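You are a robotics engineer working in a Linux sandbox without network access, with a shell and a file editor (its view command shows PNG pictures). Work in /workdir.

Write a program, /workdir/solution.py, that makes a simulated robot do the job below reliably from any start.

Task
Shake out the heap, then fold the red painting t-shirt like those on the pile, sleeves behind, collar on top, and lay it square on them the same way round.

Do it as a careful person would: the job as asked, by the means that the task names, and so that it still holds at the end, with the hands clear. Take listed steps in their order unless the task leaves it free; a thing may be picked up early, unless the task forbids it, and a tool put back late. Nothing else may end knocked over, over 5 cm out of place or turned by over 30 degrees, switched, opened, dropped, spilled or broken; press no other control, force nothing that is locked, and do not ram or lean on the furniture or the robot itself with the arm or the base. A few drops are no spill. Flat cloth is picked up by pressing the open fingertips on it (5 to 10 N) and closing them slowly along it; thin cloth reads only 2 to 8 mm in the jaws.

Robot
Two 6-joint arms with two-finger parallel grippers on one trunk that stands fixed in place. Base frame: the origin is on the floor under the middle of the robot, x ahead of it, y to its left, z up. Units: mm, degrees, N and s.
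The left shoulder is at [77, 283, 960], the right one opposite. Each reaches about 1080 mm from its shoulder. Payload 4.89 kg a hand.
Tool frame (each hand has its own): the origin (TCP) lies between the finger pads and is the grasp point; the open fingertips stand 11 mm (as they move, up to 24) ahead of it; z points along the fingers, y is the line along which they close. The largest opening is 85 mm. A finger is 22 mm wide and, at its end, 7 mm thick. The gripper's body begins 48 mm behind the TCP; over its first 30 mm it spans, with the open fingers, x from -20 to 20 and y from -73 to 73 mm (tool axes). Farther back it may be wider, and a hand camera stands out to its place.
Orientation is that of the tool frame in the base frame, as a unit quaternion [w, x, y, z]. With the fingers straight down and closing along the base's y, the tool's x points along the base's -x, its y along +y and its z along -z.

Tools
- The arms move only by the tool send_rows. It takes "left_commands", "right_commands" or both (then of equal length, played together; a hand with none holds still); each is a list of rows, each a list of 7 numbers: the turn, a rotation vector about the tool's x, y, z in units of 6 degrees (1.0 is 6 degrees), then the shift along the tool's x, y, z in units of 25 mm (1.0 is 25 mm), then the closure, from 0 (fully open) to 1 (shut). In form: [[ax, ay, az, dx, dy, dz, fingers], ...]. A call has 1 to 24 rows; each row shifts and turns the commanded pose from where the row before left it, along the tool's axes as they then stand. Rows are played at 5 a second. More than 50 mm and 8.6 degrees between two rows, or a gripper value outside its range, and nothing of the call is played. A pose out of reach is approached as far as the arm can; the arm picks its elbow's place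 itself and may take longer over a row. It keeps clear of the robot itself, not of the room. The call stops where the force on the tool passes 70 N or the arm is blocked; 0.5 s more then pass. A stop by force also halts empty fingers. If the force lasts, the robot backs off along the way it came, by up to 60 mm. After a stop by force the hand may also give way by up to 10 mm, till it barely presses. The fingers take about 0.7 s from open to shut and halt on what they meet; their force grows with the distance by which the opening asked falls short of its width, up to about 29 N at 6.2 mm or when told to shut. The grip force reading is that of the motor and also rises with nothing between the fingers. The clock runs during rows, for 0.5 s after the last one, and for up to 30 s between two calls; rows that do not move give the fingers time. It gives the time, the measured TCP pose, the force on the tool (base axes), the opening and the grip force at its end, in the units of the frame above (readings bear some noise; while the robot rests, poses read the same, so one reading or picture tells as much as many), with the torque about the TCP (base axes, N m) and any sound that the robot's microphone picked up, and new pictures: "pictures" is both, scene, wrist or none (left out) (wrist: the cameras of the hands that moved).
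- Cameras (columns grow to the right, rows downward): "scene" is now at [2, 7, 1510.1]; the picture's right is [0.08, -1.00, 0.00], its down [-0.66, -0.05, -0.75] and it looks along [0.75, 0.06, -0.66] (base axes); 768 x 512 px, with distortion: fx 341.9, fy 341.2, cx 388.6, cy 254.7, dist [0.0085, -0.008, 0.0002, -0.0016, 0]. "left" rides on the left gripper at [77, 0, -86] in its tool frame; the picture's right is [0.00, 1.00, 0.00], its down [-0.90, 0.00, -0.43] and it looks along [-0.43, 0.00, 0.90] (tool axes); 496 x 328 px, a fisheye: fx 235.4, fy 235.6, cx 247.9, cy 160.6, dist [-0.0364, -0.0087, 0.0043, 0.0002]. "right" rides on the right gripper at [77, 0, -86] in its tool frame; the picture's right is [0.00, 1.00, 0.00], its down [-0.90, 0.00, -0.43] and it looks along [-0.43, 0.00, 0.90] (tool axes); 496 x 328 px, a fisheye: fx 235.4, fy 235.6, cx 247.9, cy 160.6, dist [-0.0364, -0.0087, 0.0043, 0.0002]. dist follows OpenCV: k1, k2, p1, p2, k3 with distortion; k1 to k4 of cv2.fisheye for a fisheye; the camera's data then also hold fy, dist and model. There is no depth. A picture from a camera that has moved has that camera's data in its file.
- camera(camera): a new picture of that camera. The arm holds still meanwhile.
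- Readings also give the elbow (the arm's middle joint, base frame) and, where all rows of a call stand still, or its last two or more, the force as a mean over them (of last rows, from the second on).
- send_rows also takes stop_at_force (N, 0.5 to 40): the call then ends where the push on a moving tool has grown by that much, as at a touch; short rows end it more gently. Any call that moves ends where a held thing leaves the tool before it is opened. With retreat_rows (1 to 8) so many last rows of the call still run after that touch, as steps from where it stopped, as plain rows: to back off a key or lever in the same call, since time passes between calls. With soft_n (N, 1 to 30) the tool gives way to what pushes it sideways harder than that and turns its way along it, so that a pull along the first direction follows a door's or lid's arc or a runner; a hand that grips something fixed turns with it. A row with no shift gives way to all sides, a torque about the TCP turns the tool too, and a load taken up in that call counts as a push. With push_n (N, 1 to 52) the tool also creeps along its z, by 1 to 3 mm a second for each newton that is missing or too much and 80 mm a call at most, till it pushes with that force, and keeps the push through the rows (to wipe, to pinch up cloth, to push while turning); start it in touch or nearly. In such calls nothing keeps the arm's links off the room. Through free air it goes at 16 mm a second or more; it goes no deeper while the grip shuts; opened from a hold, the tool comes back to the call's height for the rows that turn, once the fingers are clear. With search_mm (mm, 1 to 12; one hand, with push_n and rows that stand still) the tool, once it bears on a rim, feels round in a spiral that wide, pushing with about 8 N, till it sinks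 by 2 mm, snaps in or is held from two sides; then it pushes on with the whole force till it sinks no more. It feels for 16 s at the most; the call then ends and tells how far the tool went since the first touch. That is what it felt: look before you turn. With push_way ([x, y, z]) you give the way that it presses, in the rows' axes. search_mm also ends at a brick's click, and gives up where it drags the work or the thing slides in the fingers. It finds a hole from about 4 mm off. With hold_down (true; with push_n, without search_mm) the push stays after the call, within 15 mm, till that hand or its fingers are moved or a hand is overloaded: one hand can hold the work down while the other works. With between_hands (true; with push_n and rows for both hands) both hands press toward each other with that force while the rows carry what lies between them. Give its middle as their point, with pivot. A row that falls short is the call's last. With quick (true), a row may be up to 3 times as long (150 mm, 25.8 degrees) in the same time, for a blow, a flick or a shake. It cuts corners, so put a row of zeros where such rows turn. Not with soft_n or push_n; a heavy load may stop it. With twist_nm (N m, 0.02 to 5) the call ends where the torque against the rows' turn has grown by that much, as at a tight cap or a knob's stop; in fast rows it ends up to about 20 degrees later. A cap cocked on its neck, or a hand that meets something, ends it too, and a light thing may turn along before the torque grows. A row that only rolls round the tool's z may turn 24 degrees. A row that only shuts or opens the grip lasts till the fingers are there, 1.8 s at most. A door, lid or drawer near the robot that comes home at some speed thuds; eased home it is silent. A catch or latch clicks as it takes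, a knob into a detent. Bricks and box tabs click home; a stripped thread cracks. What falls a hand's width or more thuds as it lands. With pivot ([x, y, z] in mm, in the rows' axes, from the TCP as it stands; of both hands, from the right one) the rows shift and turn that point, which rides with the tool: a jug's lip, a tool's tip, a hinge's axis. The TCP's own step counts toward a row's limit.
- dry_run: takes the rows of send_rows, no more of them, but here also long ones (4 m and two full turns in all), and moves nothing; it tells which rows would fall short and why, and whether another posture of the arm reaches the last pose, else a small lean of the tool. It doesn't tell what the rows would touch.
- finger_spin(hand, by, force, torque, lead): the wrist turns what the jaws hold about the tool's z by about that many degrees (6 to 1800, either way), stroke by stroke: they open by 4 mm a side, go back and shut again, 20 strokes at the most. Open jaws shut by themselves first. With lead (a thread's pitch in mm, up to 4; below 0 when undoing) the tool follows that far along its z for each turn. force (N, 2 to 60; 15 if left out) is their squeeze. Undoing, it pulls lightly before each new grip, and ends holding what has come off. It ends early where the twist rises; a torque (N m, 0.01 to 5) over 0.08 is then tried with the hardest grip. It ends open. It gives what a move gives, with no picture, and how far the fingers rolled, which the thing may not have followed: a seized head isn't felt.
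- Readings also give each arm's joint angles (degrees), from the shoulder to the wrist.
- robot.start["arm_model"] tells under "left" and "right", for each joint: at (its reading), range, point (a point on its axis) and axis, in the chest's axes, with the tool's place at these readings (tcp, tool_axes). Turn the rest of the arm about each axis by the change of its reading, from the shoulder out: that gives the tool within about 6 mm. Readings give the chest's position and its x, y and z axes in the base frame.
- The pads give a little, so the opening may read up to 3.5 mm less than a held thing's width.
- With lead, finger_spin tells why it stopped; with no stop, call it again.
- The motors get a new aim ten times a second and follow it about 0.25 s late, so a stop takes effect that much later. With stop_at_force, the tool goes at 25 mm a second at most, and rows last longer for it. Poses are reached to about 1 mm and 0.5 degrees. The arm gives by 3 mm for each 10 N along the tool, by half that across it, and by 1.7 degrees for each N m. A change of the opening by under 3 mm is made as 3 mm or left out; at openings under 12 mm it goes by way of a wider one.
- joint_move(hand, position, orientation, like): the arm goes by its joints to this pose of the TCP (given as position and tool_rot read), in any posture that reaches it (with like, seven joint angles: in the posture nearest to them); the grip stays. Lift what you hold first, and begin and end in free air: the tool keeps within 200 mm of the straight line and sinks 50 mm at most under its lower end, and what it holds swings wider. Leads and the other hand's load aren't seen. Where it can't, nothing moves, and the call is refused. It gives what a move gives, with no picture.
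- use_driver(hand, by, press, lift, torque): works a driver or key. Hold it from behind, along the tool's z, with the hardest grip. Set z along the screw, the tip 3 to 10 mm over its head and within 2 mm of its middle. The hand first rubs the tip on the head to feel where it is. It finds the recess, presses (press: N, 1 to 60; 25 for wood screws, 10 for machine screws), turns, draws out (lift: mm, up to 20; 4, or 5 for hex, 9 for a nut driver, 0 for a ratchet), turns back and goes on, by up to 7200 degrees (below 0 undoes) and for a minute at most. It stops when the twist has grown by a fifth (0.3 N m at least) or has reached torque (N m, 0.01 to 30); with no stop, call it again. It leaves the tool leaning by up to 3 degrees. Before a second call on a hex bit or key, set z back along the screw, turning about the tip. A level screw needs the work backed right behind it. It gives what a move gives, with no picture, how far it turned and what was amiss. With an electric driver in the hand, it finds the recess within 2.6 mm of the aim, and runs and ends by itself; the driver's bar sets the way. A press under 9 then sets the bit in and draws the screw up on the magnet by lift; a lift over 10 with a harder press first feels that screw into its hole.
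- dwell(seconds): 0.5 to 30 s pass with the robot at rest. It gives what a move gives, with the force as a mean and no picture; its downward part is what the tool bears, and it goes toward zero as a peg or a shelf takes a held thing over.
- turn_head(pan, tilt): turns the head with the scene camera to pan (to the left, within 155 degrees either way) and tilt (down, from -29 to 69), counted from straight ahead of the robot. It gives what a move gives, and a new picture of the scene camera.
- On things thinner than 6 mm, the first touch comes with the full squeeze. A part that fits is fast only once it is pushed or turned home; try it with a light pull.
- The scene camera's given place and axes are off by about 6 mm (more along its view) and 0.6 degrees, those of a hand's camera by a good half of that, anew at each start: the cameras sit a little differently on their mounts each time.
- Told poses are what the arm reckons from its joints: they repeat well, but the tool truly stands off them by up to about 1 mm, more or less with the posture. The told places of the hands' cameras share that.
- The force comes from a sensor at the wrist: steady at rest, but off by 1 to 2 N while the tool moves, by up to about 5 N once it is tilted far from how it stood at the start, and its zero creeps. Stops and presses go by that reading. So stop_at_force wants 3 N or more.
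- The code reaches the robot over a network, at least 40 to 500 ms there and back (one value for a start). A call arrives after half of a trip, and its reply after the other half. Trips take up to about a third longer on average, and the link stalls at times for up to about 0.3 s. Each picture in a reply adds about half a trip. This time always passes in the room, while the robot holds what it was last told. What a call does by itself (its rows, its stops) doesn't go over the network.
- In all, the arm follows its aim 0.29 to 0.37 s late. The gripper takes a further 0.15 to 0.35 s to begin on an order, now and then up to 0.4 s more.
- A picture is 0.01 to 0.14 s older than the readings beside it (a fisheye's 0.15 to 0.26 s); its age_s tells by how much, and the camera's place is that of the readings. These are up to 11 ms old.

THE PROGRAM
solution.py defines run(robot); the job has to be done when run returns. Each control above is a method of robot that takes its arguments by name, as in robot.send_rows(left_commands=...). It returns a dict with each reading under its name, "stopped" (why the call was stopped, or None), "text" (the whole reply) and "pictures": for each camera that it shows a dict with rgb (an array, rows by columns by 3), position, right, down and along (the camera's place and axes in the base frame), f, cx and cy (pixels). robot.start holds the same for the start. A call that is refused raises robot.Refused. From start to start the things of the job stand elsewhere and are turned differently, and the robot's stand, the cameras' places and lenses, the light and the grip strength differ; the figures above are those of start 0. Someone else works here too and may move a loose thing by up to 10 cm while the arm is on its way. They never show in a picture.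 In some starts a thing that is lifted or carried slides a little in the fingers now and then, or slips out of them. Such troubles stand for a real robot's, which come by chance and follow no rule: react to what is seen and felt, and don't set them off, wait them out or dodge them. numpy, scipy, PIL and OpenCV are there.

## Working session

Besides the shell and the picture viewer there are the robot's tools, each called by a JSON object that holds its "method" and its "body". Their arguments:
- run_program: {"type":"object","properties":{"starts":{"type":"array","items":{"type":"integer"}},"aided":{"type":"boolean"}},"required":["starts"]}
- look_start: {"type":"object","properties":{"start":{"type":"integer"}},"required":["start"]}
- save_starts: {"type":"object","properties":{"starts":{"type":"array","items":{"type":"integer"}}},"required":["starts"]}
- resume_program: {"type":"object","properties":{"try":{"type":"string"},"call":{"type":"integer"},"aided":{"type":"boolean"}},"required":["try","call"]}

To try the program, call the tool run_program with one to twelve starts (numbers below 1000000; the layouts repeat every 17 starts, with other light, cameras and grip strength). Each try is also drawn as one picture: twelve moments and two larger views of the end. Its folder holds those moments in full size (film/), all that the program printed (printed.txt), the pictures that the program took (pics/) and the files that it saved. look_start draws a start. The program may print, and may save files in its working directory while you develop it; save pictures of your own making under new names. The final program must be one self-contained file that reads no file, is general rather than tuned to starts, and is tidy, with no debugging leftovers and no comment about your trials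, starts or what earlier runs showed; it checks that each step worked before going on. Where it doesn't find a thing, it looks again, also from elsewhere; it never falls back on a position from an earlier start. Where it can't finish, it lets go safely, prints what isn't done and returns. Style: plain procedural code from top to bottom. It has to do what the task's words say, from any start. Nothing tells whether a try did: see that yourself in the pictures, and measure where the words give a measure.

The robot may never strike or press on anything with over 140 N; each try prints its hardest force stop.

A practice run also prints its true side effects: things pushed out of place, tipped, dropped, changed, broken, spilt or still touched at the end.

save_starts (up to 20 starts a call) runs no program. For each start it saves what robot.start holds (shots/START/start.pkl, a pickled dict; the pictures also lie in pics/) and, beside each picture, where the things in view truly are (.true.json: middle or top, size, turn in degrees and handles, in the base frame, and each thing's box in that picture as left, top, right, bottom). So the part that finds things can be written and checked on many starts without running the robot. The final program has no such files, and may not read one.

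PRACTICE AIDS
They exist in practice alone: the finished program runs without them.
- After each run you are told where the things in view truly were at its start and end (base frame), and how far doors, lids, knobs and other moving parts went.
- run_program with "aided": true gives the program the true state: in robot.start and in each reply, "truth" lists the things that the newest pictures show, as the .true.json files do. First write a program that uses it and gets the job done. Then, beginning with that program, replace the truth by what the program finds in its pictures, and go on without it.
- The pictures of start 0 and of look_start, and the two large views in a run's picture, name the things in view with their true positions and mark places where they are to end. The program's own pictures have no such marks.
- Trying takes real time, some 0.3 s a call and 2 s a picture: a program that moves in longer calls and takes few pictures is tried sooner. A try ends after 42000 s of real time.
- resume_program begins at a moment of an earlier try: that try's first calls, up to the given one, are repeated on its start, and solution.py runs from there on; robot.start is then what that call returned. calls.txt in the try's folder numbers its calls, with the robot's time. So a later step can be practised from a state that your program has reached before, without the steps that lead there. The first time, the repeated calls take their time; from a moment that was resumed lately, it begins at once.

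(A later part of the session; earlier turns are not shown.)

View /tmp/m0.png

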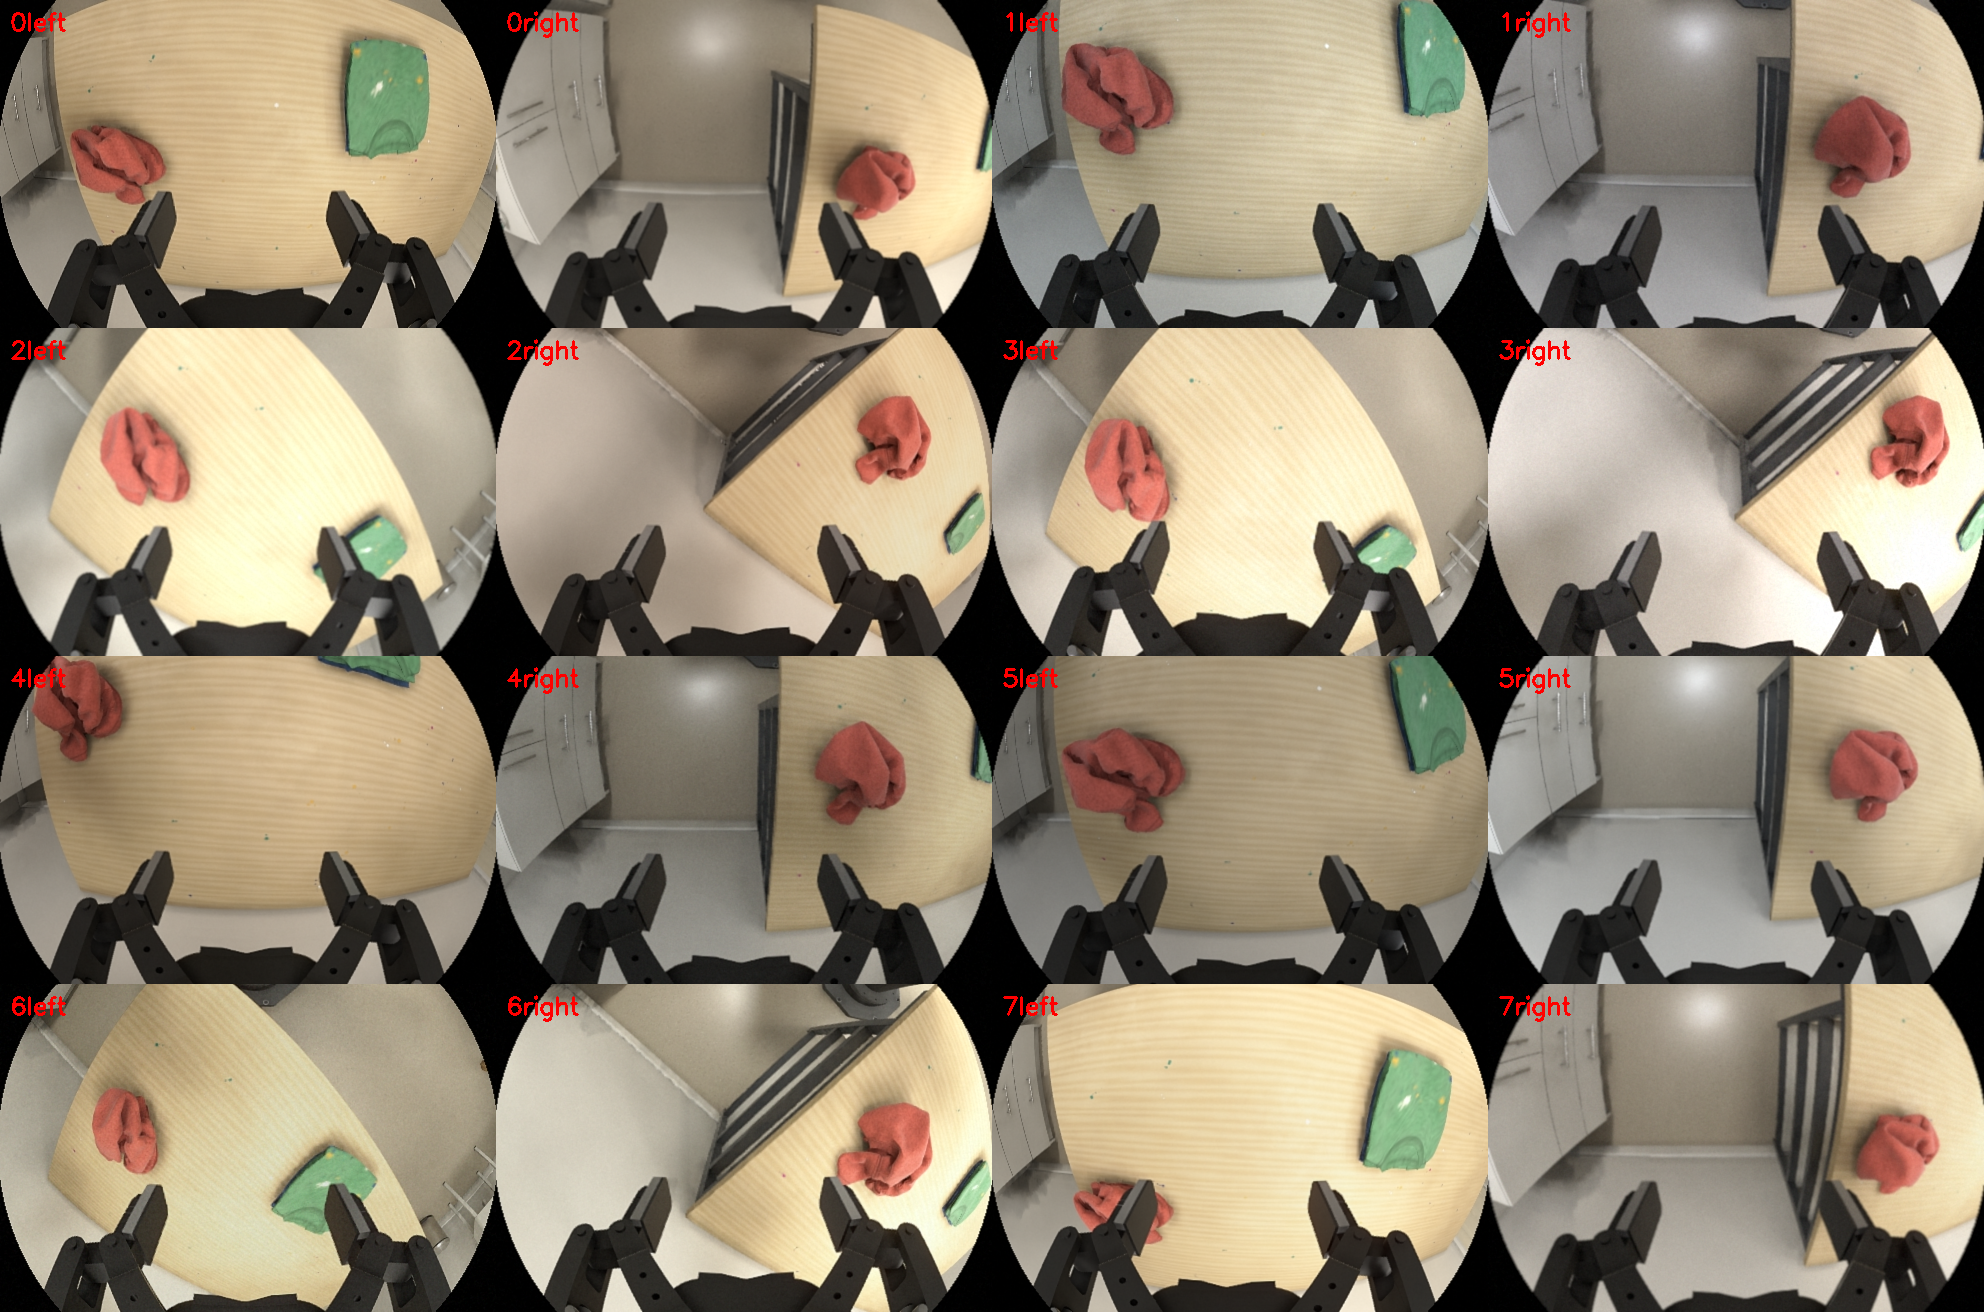

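{"method": "look_start", "body": {"start": 9}}

```text
time_s: 0.0
left_position: [470.6, -56.7, 1114.6]
left_tool_rot: [-0.002, -0.001, 1.0, 0.001]
left_force: [0.0, 0.0, 0.0]
left_torque: [0.0, 0.0, 0.0]
left_finger_gap: 85.3
left_grasp_force: 0.1
left_joint angles: [36.9, 16.9, 0.0, 74.5, 91.2, 89.9, 37.0]
left_elbow: [155.0, 339.9, 1367.0]
right_position: [456.8, -581.7, 1083.7]
right_tool_rot: [0.0, -0.001, 1.0, -0.002]
right_force: [0.0, 0.0, 0.0]
right_torque: [0.0, 0.0, 0.0]
right_finger_gap: 85.3
right_grasp_force: 0.0
right_joint angles: [-40.4, -11.2, 0.0, 108.7, 97.7, 90.1, -40.5]
right_elbow: [1.9, -360.9, 1377.1]
chest position: [-0.1, -0.0, 960.0]
chest axes: [[1.0, 0.0004, 0.0], [-0.0004, 1.0, 0.0], [0.0, 0.0, 1.0]]
head pan, tilt: [-16.0, 46.8]
pictures: runs/002_start9/pics/000_scene.png, runs/002_start9/pics/000_right.png, runs/002_start9/pics/000_left.png
```

View /workdir/runs/002_start9/pics/000_scene.png

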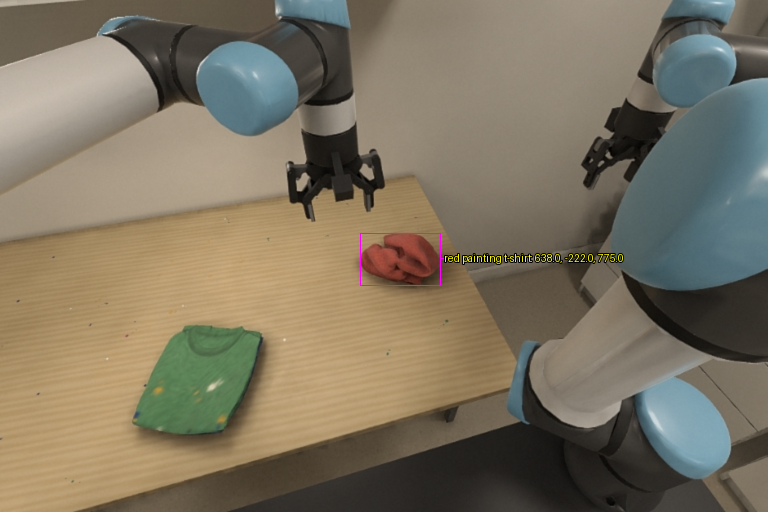

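```bash
cd /workdir; ls -R runs | head -30; python3 -c "import numpy, scipy, cv2, PIL; print(numpy.__version__, scipy.__version__, cv2.__version__)"; python3 -c "import matplotlib" ; python3 -c "import mujoco"; python3 -c "import numba"; python3 -c "import torch"; which gcc g++ cc clang; lscpu | head -20
```

```text
runs:
002_start9

runs/002_start9:
pics

runs/002_start9/pics:
000_left.json
000_left.png
000_right.json
000_right.png
000_scene.json
000_scene.png
2.3.5 1.16.1 4.12.0Traceback (most recent call last):
  File "<string>", line 1, in <module>
    import matplotlib
ModuleNotFoundError: No module named 'matplotlib'
Traceback (most recent call last):
  File "<string>", line 1, in <module>
    import numba
ModuleNotFoundError: No module named 'numba'
Traceback (most recent call last):
  File "<string>", line 1, in <module>
    import torch
ModuleNotFoundError: No module named 'torch'
which: no gcc in (/usr/local/sbin:/usr/local/bin:/usr/sbin:/usr/bin:/sbin:/bin)
which: no g++ in (/usr/local/sbin:/usr/local/bin:/usr/sbin:/usr/bin:/sbin:/bin)
which: no cc in (/usr/local/sbin:/usr/local/bin:/usr/sbin:/usr/bin:/sbin:/bin)
which: no clang in (/usr/local/sbin:/usr/local/bin:/usr/sbin:/usr/bin:/sbin:/bin)
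bash: lscpu: command not found
```

```bash
mkdir -p /workdir/dev && cd /workdir/dev && cat > cam.py <<'EOF'
import numpy as np, cv2
def project(pic, P):
    P=np.asarray(P,float)
    d=P-np.asarray(pic['position'])
    x=d@np.asarray(pic['right']); y=d@np.asarray(pic['down']); z=d@np.asarray(pic['along'])
    k=pic['dist']
    if pic['model']=='fisheye':
        r=np.hypot(x,y)+1e-9; t=np.arctan2(r,z)
        td=t*(1+k[0]*t**2+k[1]*t**4+k[2]*t**6+k[3]*t**8)
        u=x/r*td; v=y/r*td; ok=t<1.2
    else:
        zz=np.maximum(z,1e-6); a=x/zz; b=y/zz; r2=a*a+b*b; ok=(z>1)&(r2<3)
        r2=np.minimum(r2,3)
        s=1+k[0]*r2+k[1]*r2**2+k[4]*r2**3
        u=a*s+2*k[2]*a*b+k[3]*(r2+2*a*a); v=b*s+k[2]*(r2+2*b*b)+2*k[3]*a*b
    uv=np.stack([pic['f']*u+pic['cx'],pic['fy']*v+pic['cy']],-1)
    uv[~ok]=-1e4
    return uv
def ortho(pic,x0,x1,y0,y1,z,res=2.):
    xs=np.arange(x1,x0,-res); ys=np.arange(y1,y0,-res)
    X,Y=np.meshgrid(xs,ys,indexing='ij')
    uv=project(pic,np.stack([X,Y,np.full_like(X,z)],-1)).astype(np.float32)
    return cv2.remap(pic['rgb'],uv[...,0],uv[...,1],cv2.INTER_CUBIC)
EOF
python3 -c "
import pickle,cv2,numpy as np
from cam import *
ims=[]
for s in range(17):
    d=pickle.load(open(f'../shots/{s}/start.pkl','rb'))
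    im=ortho(d['pictures']['scene'],-100,1500,-800,1400,738,4.)
    for x in range(0,1500,200): cv2.line(im,(0,(1500-x)//4),(1000,(1500-x)//4),(0,0,255),1)
    for y in range(-800,1400,200): cv2.line(im,((1400-y)//4,0),((1400-y)//4,1000),(0,0,255) if y else (255,0,0),1)
    cv2.putText(im,str(s),(10,40),0,1.2,(255,0,0),3)
    ims.append(im)
ims+= [np.zeros_like(ims[0])]*3
g=np.vstack([np.hstack(ims[i*4:i*4+4]) for i in range(5)])
cv2.imwrite('/tmp/m0.png',g[:,:,::-1])
"; python3 -c "import mujoco; print(mujoco.__version__)"
```

```text
3.10.0
```

View /tmp/m0.png

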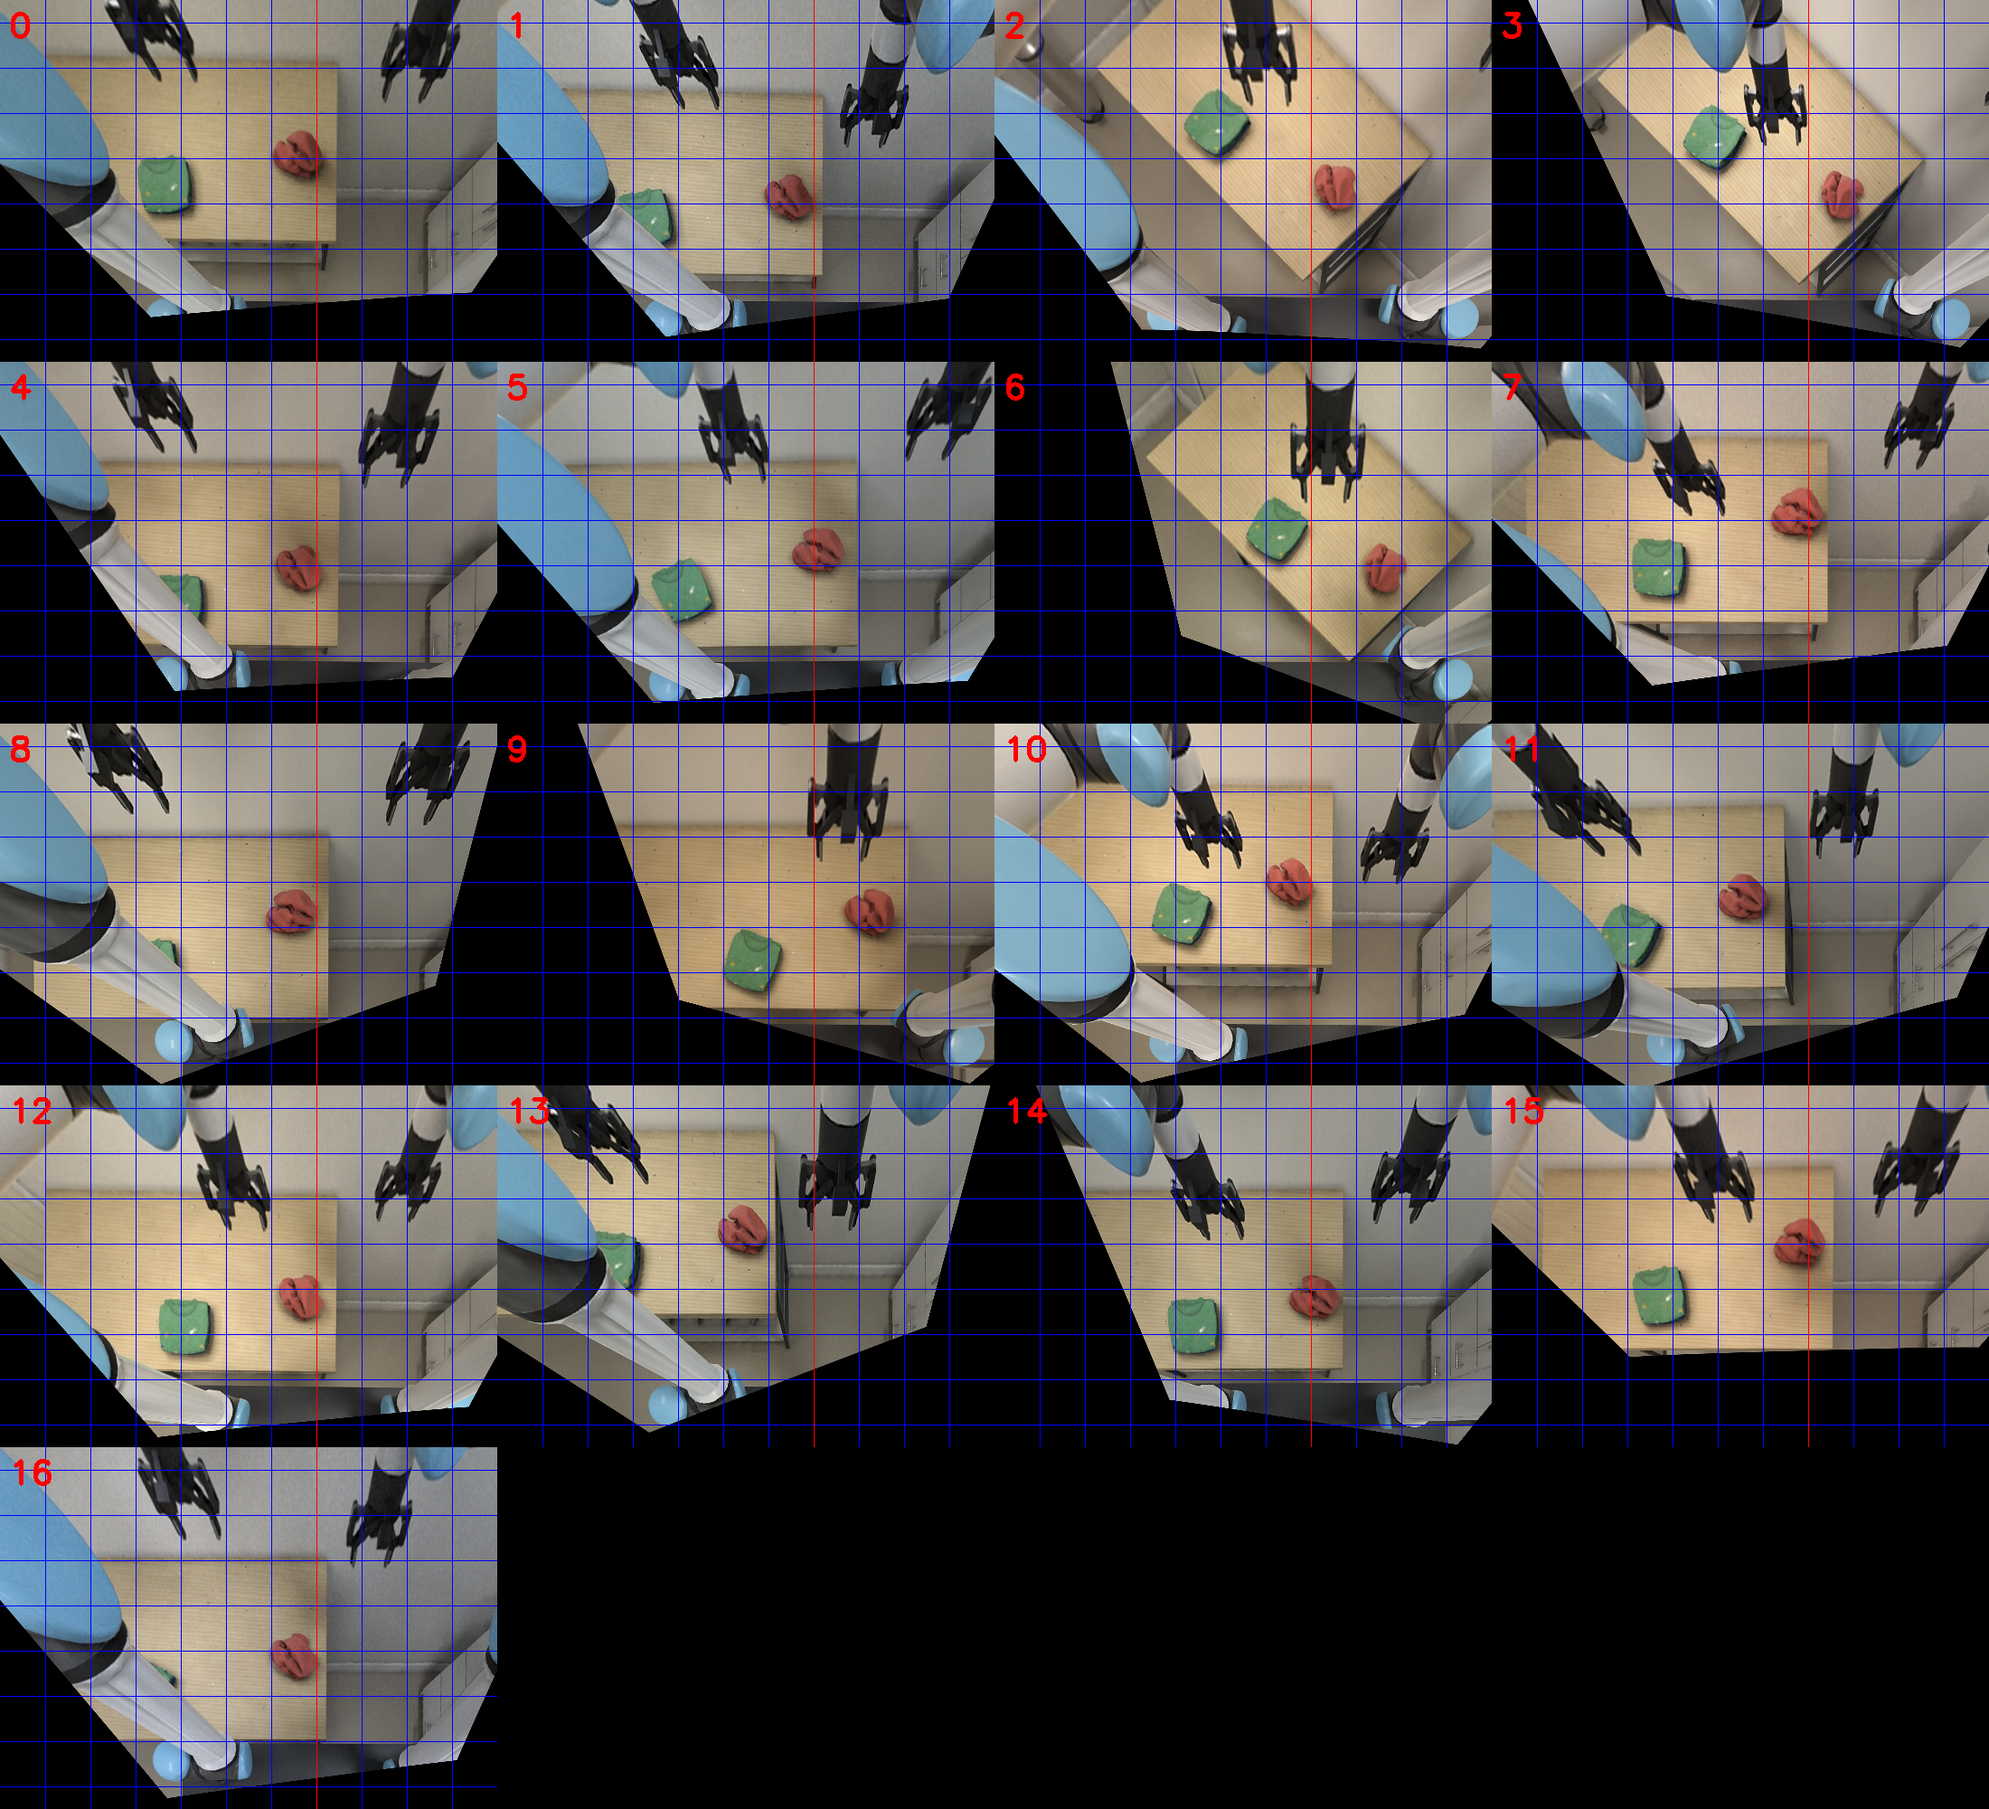

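```bash
cd /workdir/dev && cat > lib0.py <<'EOF'
import time
import numpy as np, cv2
from scipy.spatial.transform import Rotation as Rot, Slerp
S={}
HANDS=('left','right')
def init(robot):
    S['robot']=robot; S['r']=dict(robot.start); S['t0']=time.time()
    S['grip']={h:(1.0 if robot.start[h+'_finger_gap']<40 else 0.0) for h in HANDS}
def note(r):
    S['r'].update(r); return r
def pose(h):
    q=S['r'][h+'_tool_rot']
    return np.array(S['r'][h+'_position'],float), Rot.from_quat([q[1],q[2],q[3],q[0]])
def down(yaw=0,tilt=0,roll=0):
    return Rot.from_euler('z',yaw,degrees=True)*Rot.from_euler('x',roll,degrees=True)*Rot.from_euler('y',180-tilt,degrees=True)
def rows_for(h,path):
    p,R=pose(h); out=[]
    for (q,Q,g) in path:
        out.append([*(np.degrees((R.inv()*Q).as_rotvec())/6),*(R.inv().apply(q-p)/25),float(g)]); p,R=q,Q
    return [[float(v) for v in r] for r in out]
def play(paths,**kw):
    n=len(next(iter(paths.values())))
    pics=kw.pop('pictures','none')
    for i in range(0,n,24):
        a={h+'_commands':rows_for(h,p[i:i+24]) for h,p in paths.items()}
        r=note(S['robot'].send_rows(**a,pictures=pics if i+24>=n else 'none',**kw))
        for h,p in paths.items(): S['grip'][h]=p[i:i+24][-1][2]
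        if r['stopped']:
            print('stopped',r['stopped']); break
    return r
def line(p,R,q,Q,g0,g1,n):
    sl=Slerp([0,1],Rot.concatenate([R,Q]))
    return [(p+(q-p)*t,sl(t),g0+(g1-g0)*t) for t in np.arange(1,n+1)/n]
def move(step=45,turn=8,n=1,**kw):
    T={}
    for h in HANDS:
        if h in kw:
            t=kw.pop(h); p,R=pose(h)
            q=np.array(t[0],float) if t[0] is not None else p
            Q=t[1] if len(t)>1 and t[1] is not None else R
            g=t[2] if len(t)>2 else S['grip'][h]
            T[h]=(p,R,q,Q,S['grip'][h],g)
            n=max(n,int(np.ceil(np.linalg.norm(q-p)/step)),int(np.ceil(np.degrees((R.inv()*Q).magnitude())/turn)))
    return play({h:line(*t,n) for h,t in T.items()},**kw)
def say(tag):
    r=S['r']
    print(f"[{tag}] real {time.time()-S['t0']:.0f} sim {r['time_s']}",*[f"{h[0]}:{r[h+'_position']} gap {r[h+'_finger_gap']} gf {r[h+'_grasp_force']} F {r[h+'_force']}" for h in HANDS],flush=True)
def truth():
    t=S['r'].get('truth') or []
    if isinstance(t,dict): t=t.get('things',[])
    for o in t:
        if o['name'].startswith('red'): return o
def shot(c='scene'):
    r=note(S['robot'].camera(camera=c)); 
    return r['pictures'][c]
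EOF
cat > e1.py <<'EOF'
def run(robot):
    init(robot)
    o=truth(); print(o)
    c=np.array(o['centre'])
    r=move(left=([c[0]-40,c[1],960],down(0)),right=([500,-450,1100],),pictures='both'); say('above'); print(r['text']); print(r.keys())
    r=move(left=([c[0]-40,c[1],880],down(0)),pictures='wrist'); say('above')
    nk=np.array(o['neck'])
    move(left=([nk[0],nk[1],805],down(0)),pictures='wrist'); say('down')
    move(left=(None,None,1.0),n=6,pictures='wrist'); say('shut')
    move(left=([600,150,1350],),pictures='both'); say('lift'); print(truth())
    note(robot.dwell(seconds=2)); say('dwell')
    note(robot.turn_head(pan=10,tilt=35)); say('head'); print(truth())
EOF
cat > mk.sh <<'EOF'
#!/bin/bash
cd /workdir/dev; cat "$@" > /workdir/solution.py; python3 -m py_compile /workdir/solution.py; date
EOF
chmod +x mk.sh; ./mk.sh lib0.py e1.py
```

```text
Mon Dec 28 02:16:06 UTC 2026
```

{"method": "run_program", "body": {"starts": [0], "aided": true}}

```text
start 0: the program ran to its end; ended at 29 s after 7 calls; force stops 0; side effects: ts shirt is still touched; picture: runs/003_start0/film.png
truly, at the start (base frame, mm): red painting t-shirt middle [788.0, 73.0, 775.0], its own corners (two of the hem, then the upper outer ends) [[729.0, 46.0, 741.0], [778.0, 96.0, 741.0], [894.0, 68.0, 741.0], [814.0, 36.0, 741.0]], the middle of its top edge [805.0, 52.0, 816.0], 17% lying open; folded painting t-shirt middle [658.0, 637.0, 771.0], turned -82.0 degrees; folded painting t-shirt middle [670.0, 648.0, 750.0], turned -84.0 degrees
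truly, at the end (base frame, mm): red painting t-shirt middle [591.0, 159.0, 1269.0], its own corners (two of the hem, then the upper outer ends) [[563.0, 136.0, 1074.0], [572.0, 173.0, 1124.0], [662.0, 132.0, 1227.0], [611.0, 133.0, 1231.0]], the middle of its top edge [625.0, 140.0, 1348.0], 10% lying open; thumb nut middle [995.0, 335.0, 1413.0], turned 90.0 degrees
-0.01, 0.04, 0.01]
right_finger_gap: 85.1
right_grasp_force: 0.1
right_joint angles: [-21.4, -9.4, 0.0, 104.8, 95.4, 90.0, -21.4]
right_elbow: [-2.0, -387.9, 1379.0]
left joints allow a turn about the tool's z of: [190.0, -150.0]
right joints allow a turn about the tool's z of: [190.0, -150.0]
chest position: [0.1, -0.1, 960.0]
chest axes: [[1.0, 0.0, 0.0], [0.0, 1.0, 0.0], [0.0, 0.0, 1.0]]
head pan, tilt: [4.5, 41.5]
dict_keys(['stopped', 'text', 'time_s', 'left_position', 'left_tool_rot', 'left_force', 'left_torque', 'left_finger_gap', 'left_grasp_force', 'left_joint angles', 'left_elbow', 'right_position', 'right_tool_rot', 'right_force', 'right_torque', 'right_finger_gap', 'right_grasp_force', 'right_joint angles', 'right_elbow', "left joints allow a turn about the tool's z of", "right joints allow a turn about the tool's z of", 'chest position', 'chest axes', 'head pan, tilt', 'truth', 'pictures'])
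[above] real 13 sim 5.1 l:[748.3, 71.4, 879.7] gap 85.1 gf 0.0 F [-1.4, 0.6, -0.4] r:[501.2, -449.0, 1100.3] gap 85.1 gf 0.0 F [0.0, -0.1, 0.6]
[down] real 28 sim 6.4 l:[805.4, 52.1, 805.6] gap 85.1 gf 0.1 F [-1.1, 0.4, 0.1] r:[501.1, -449.1, 1100.4] gap 85.1 gf 0.1 F [0.1, 0.3, 0.5]
[shut] real 389 sim 20.9 l:[805.2, 52.2, 805.6] gap 9.9 gf 27.6 F [-0.7, 0.1, 0.4] r:[501.2, -449.0, 1100.3] gap 85.1 gf 0.0 F [-0.2, 0.6, 0.2]
[lift] real 516 sim 25.3 l:[601.7, 149.7, 1349.1] gap 9.9 gf 27.1 F [-0.5, 0.5, -0.6] r:[501.2, -448.9, 1100.4] gap 85.1 gf 0.0 F [0.3, 0.4, 0.1]
{'name': 'red painting t-shirt', 'centre': [591.0, 159.0, 1269.0], 'corners': [[522.0, 201.0, 1262.0], [528.0, 106.0, 1325.0], [665.0, 113.0, 1256.0], [683.0, 191.0, 1249.0]], 'top_z': 1382.0, 'own_corners': [[566.0, 135.0, 1074.0], [574.0, 172.0, 1124.0], [662.0, 132.0, 1227.0], [611.0, 133.0, 1231.0]], 'lies_open': 0.1, 'neck': [625.0, 140.0, 1348.0]}
[dwell] real 586 sim 28.0 l:[601.7, 149.6, 1349.2] gap 9.9 gf 26.9 F [-0.8, -0.1, -0.5] r:[501.2, -449.0, 1100.3] gap 85.1 gf 0.0 F [0.4, 0.3, -0.2]
[head] real 617 sim 29.2 l:[601.7, 149.6, 1349.1] gap 9.9 gf 27.3 F [-0.4, 0.5, -0.8] r:[501.2, -449.0, 1100.3] gap 85.1 gf 0.1 F [0.5, 0.1, -0.2]
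{'name': 'red painting t-shirt', 'centre': [591.0, 159.0, 1269.0], 'corners': [[521.0, 201.0, 1262.0], [528.0, 106.0, 1325.0], [665.0, 113.0, 1256.0], [683.0, 191.0, 1249.0]], 'top_z': 1382.0, 'own_corners': [[563.0, 136.0, 1074.0], [572.0, 173.0, 1124.0], [662.0, 132.0, 1227.0], [611.0, 134.0, 1231.0]], 'lies_open': 0.1, 'neck': [625.0, 140.0, 1348.0]}
```

```bash
cd /workdir/runs/003_start0; ls . pics film; cat calls.txt; head -40 printed.txt
```

```text
.:
calls.txt
film
film.png
pics
printed.txt
solution.py

film:
00_0s.png
01_0s.png
02_3s.png
03_3s.png
04_21s.png
05_21s.png
06_25s.png
07_25s.png
08_29s.png
09_29s.png
10_29s.png
11_29s.png

pics:
000_left.json
000_left.png
000_right.json
000_right.png
000_scene.json
000_scene.png
001_left.json
001_left.png
001_right.json
001_right.png
001_scene.json
001_scene.png
002_left.json
002_left.png
003_left.json
003_left.png
004_left.json
004_left.png
006_left.json
006_left.png
006_scene.json
006_scene.png
008_scene.json
008_scene.png
1 3.0 s send_rows
2 5.1 s send_rows
3 6.4 s send_rows
4 20.9 s send_rows
5 25.3 s send_rows
6 28.0 s dwell
7 29.2 s turn_head
{'name': 'red painting t-shirt', 'centre': [788.0, 73.0, 775.0], 'corners': [[705.0, 18.0, 800.0], [791.0, -24.0, 771.0], [910.0, 97.0, 745.0], [812.0, 190.0, 743.0]], 'top_z': 843.0, 'own_corners': [[729.0, 46.0, 741.0], [778.0, 96.0, 741.0], [894.0, 68.0, 741.0], [814.0, 36.0, 741.0]], 'lies_open': 0.17, 'neck': [805.0, 52.0, 816.0]}
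[above] real 8 sim 3.0 l:[747.8, 74.4, 960.4] gap 85.1 gf 0.0 F [-1.0, 0.3, -0.1] r:[500.8, -449.0, 1100.4] gap 85.1 gf 0.1 F [0.2, 0.0, 0.2]
time_s: 3.0
left_position: [747.8, 74.4, 960.4]
left_tool_rot: [0.0, 0.0, 1.0, 0.0]
left_force: [-1.0, 0.3, -0.1]
left_torque: [-0.04, -0.16, 0.01]
left_finger_gap: 85.1
left_grasp_force: 0.0
left_joint angles: [16.6, 40.3, 0.0, 61.8, 102.1, 90.0, 16.6]
left_elbow: [321.4, 335.1, 1284.0]
right_position: [500.8, -449.0, 1100.4]
right_tool_rot: [0.0, 0.0, 1.0, 0.0]
right_force: [0.2, 0.0, 0.2]
right_torque: [-0.01, 0.04, 0.01]
right_finger_gap: 85.1
right_grasp_force: 0.1
right_joint angles: [-21.4, -9.4, 0.0, 104.8, 95.4, 90.0, -21.4]
right_elbow: [-2.0, -387.9, 1379.0]
left joints allow a turn about the tool's z of: [190.0, -150.0]
right joints allow a turn about the tool's z of: [190.0, -150.0]
chest position: [0.1, -0.1, 960.0]
chest axes: [[1.0, 0.0, 0.0], [0.0, 1.0, 0.0], [0.0, 0.0, 1.0]]
head pan, tilt: [4.5, 41.5]
dict_keys(['stopped', 'text', 'time_s', 'left_position', 'left_tool_rot', 'left_force', 'left_torque', 'left_finger_gap', 'left_grasp_force', 'left_joint angles', 'left_elbow', 'right_position', 'right_tool_rot', 'right_force', 'right_torque', 'right_finger_gap', 'right_grasp_force', 'right_joint angles', 'right_elbow', "left joints allow a turn about the tool's z of", "right joints allow a turn about the tool's z of", 'chest position', 'chest axes', 'head pan, tilt', 'truth', 'pictures'])
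[above] real 13 sim 5.1 l:[748.3, 71.4, 879.7] gap 85.1 gf 0.0 F [-1.4, 0.6, -0.4] r:[501.2, -449.0, 1100.3] gap 85.1 gf 0.0 F [0.0, -0.1, 0.6]
[down] real 28 sim 6.4 l:[805.4, 52.1, 805.6] gap 85.1 gf 0.1 F [-1.1, 0.4, 0.1] r:[501.1, -449.1, 1100.4] gap 85.1 gf 0.1 F [0.1, 0.3, 0.5]
[shut] real 389 sim 20.9 l:[805.2, 52.2, 805.6] gap 9.9 gf 27.6 F [-0.7, 0.1, 0.4] r:[501.2, -449.0, 1100.3] gap 85.1 gf 0.0 F [-0.2, 0.6, 0.2]
[lift] real 516 sim 25.3 l:[601.7, 149.7, 1349.1] gap 9.9 gf 27.1 F [-0.5, 0.5, -0.6] r:[501.2, -448.9, 1100.4] gap 85.1 gf 0.0 F [0.3, 0.4, 0.1]
{'name': 'red painting t-shirt', 'centre': [591.0, 159.0, 1269.0], 'corners': [[522.0, 201.0, 1262.0], [528.0, 106.0, 1325.0], [665.0, 113.0, 1256.0], [683.0, 191.0, 1249.0]], 'top_z': 1382.0, 'own_corners': [[566.0, 135.0, 1074.0], [574.0, 172.0, 1124.0], [662.0, 132.0, 1227.0], [611.0, 133.0, 1231.0]], 'lies_open': 0.1, 'neck': [625.0, 140.0, 1348.0]}
[dwell] real 586 sim 28.0 l:[601.7, 149.6, 1349.2] gap 9.9 gf 26.9 F [-0.8, -0.1, -0.5] r:[501.2, -449.0, 1100.3] gap 85.1 gf 0.0 F [0.4, 0.3, -0.2]
[head] real 617 sim 29.2 l:[601.7, 149.6, 1349.1] gap 9.9 gf 27.3 F [-0.4, 0.5, -0.8] r:[501.2, -449.0, 1100.3] gap 85.1 gf 0.1 F [0.5, 0.1, -0.2]
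{'name': 'red painting t-shirt', 'centre': [591.0, 159.0, 1269.0], 'corners': [[521.0, 201.0, 1262.0], [528.0, 106.0, 1325.0], [665.0, 113.0, 1256.0], [683.0, 191.0, 1249.0]], 'top_z': 1382.0, 'own_corners': [[563.0, 136.0, 1074.0], [572.0, 173.0, 1124.0], [662.0, 132.0, 1227.0], [611.0, 134.0, 1231.0]], 'lies_open': 0.1, 'neck': [625.0, 140.0, 1348.0]}
```

View /workdir/runs/003_start0/film.png

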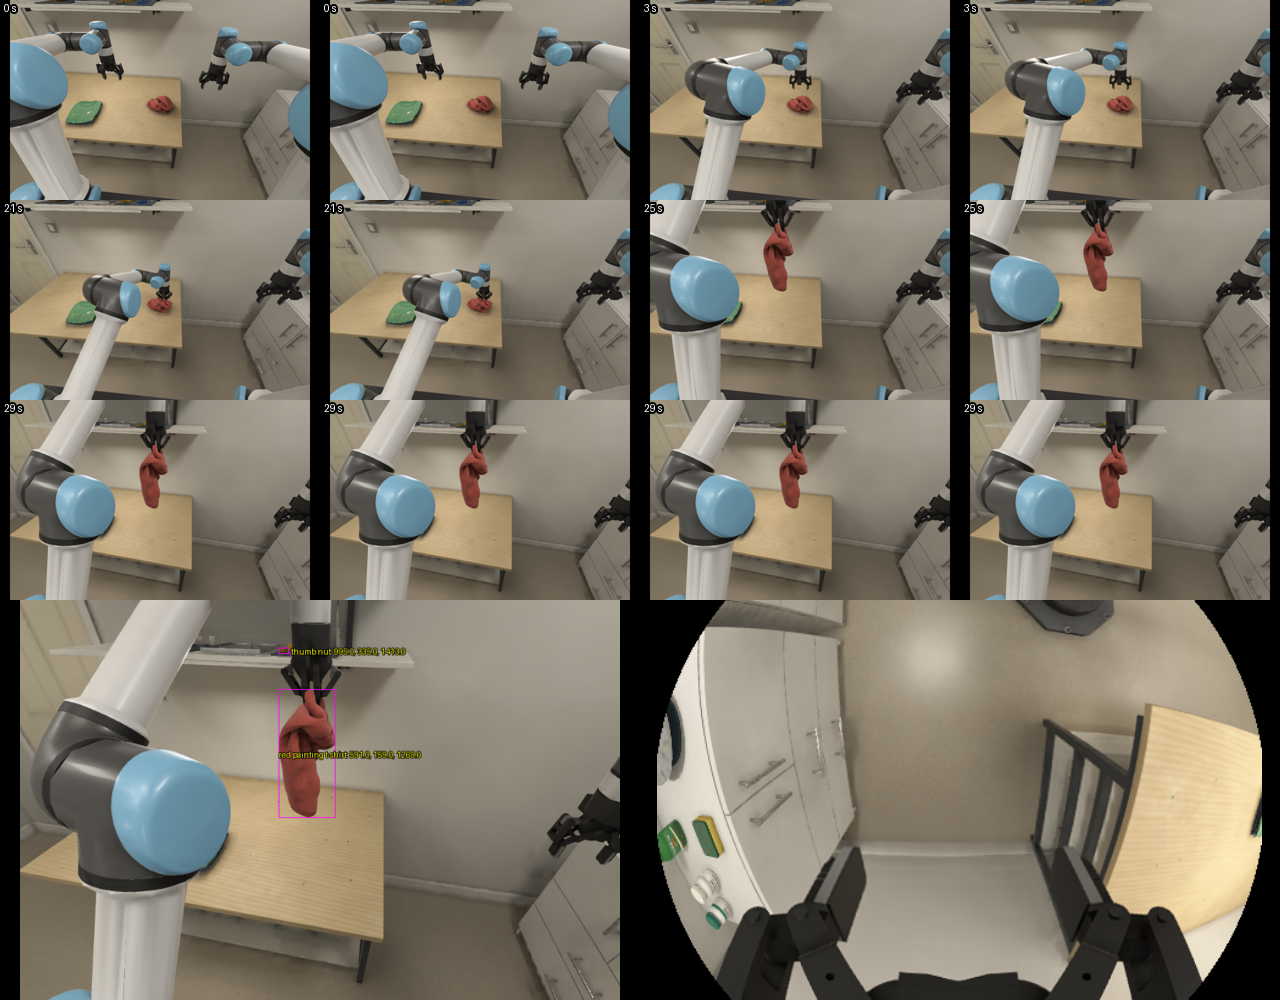

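```bash
cd /workdir/dev && cat > mont.py <<'EOF'
import sys,cv2,numpy as np,os
def mont(files,cols,w,out='/tmp/m.png',crop=None):
    ims=[]
    for f in files:
        im=cv2.imread(f) if isinstance(f,str) else f
        if crop: im=im[crop[1]:crop[3],crop[0]:crop[2]]
        im=cv2.resize(im,(w,int(w*im.shape[0]/im.shape[1])),interpolation=cv2.INTER_CUBIC if w>im.shape[1] else cv2.INTER_AREA)
        if isinstance(f,str):
            t=f.split('/'); t=[a for a in t if 'start' in a][:1]+[t[-1][:-4]]
            cv2.putText(im,' '.join(t),(4,14),0,0.45,(0,0,0),3); cv2.putText(im,' '.join(t),(4,14),0,0.45,(0,255,255),1)
        ims.append(im)
    H=max(i.shape[0] for i in ims)
    ims=[np.pad(i,((0,H-i.shape[0]),(0,0),(0,0))) for i in ims]
    while len(ims)%cols: ims.append(np.zeros_like(ims[0]))
    cv2.imwrite(out,np.vstack([np.hstack(ims[i:i+cols]) for i in range(0,len(ims),cols)]))
if __name__=='__main__':
    a=sys.argv[1:]; crop=None
    if a[0].startswith('c='): crop=[int(v) for v in a.pop(0)[2:].split(',')]
    mont(a[2:],int(a[0]),int(a[1]),crop=crop)
EOF
cd ../runs/003_start0/pics; python3 /workdir/dev/mont.py 2 800 001_left.png 002_left.png 003_left.png 004_left.png 006_left.png 008_scene.png
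```

```text
(no output)
```

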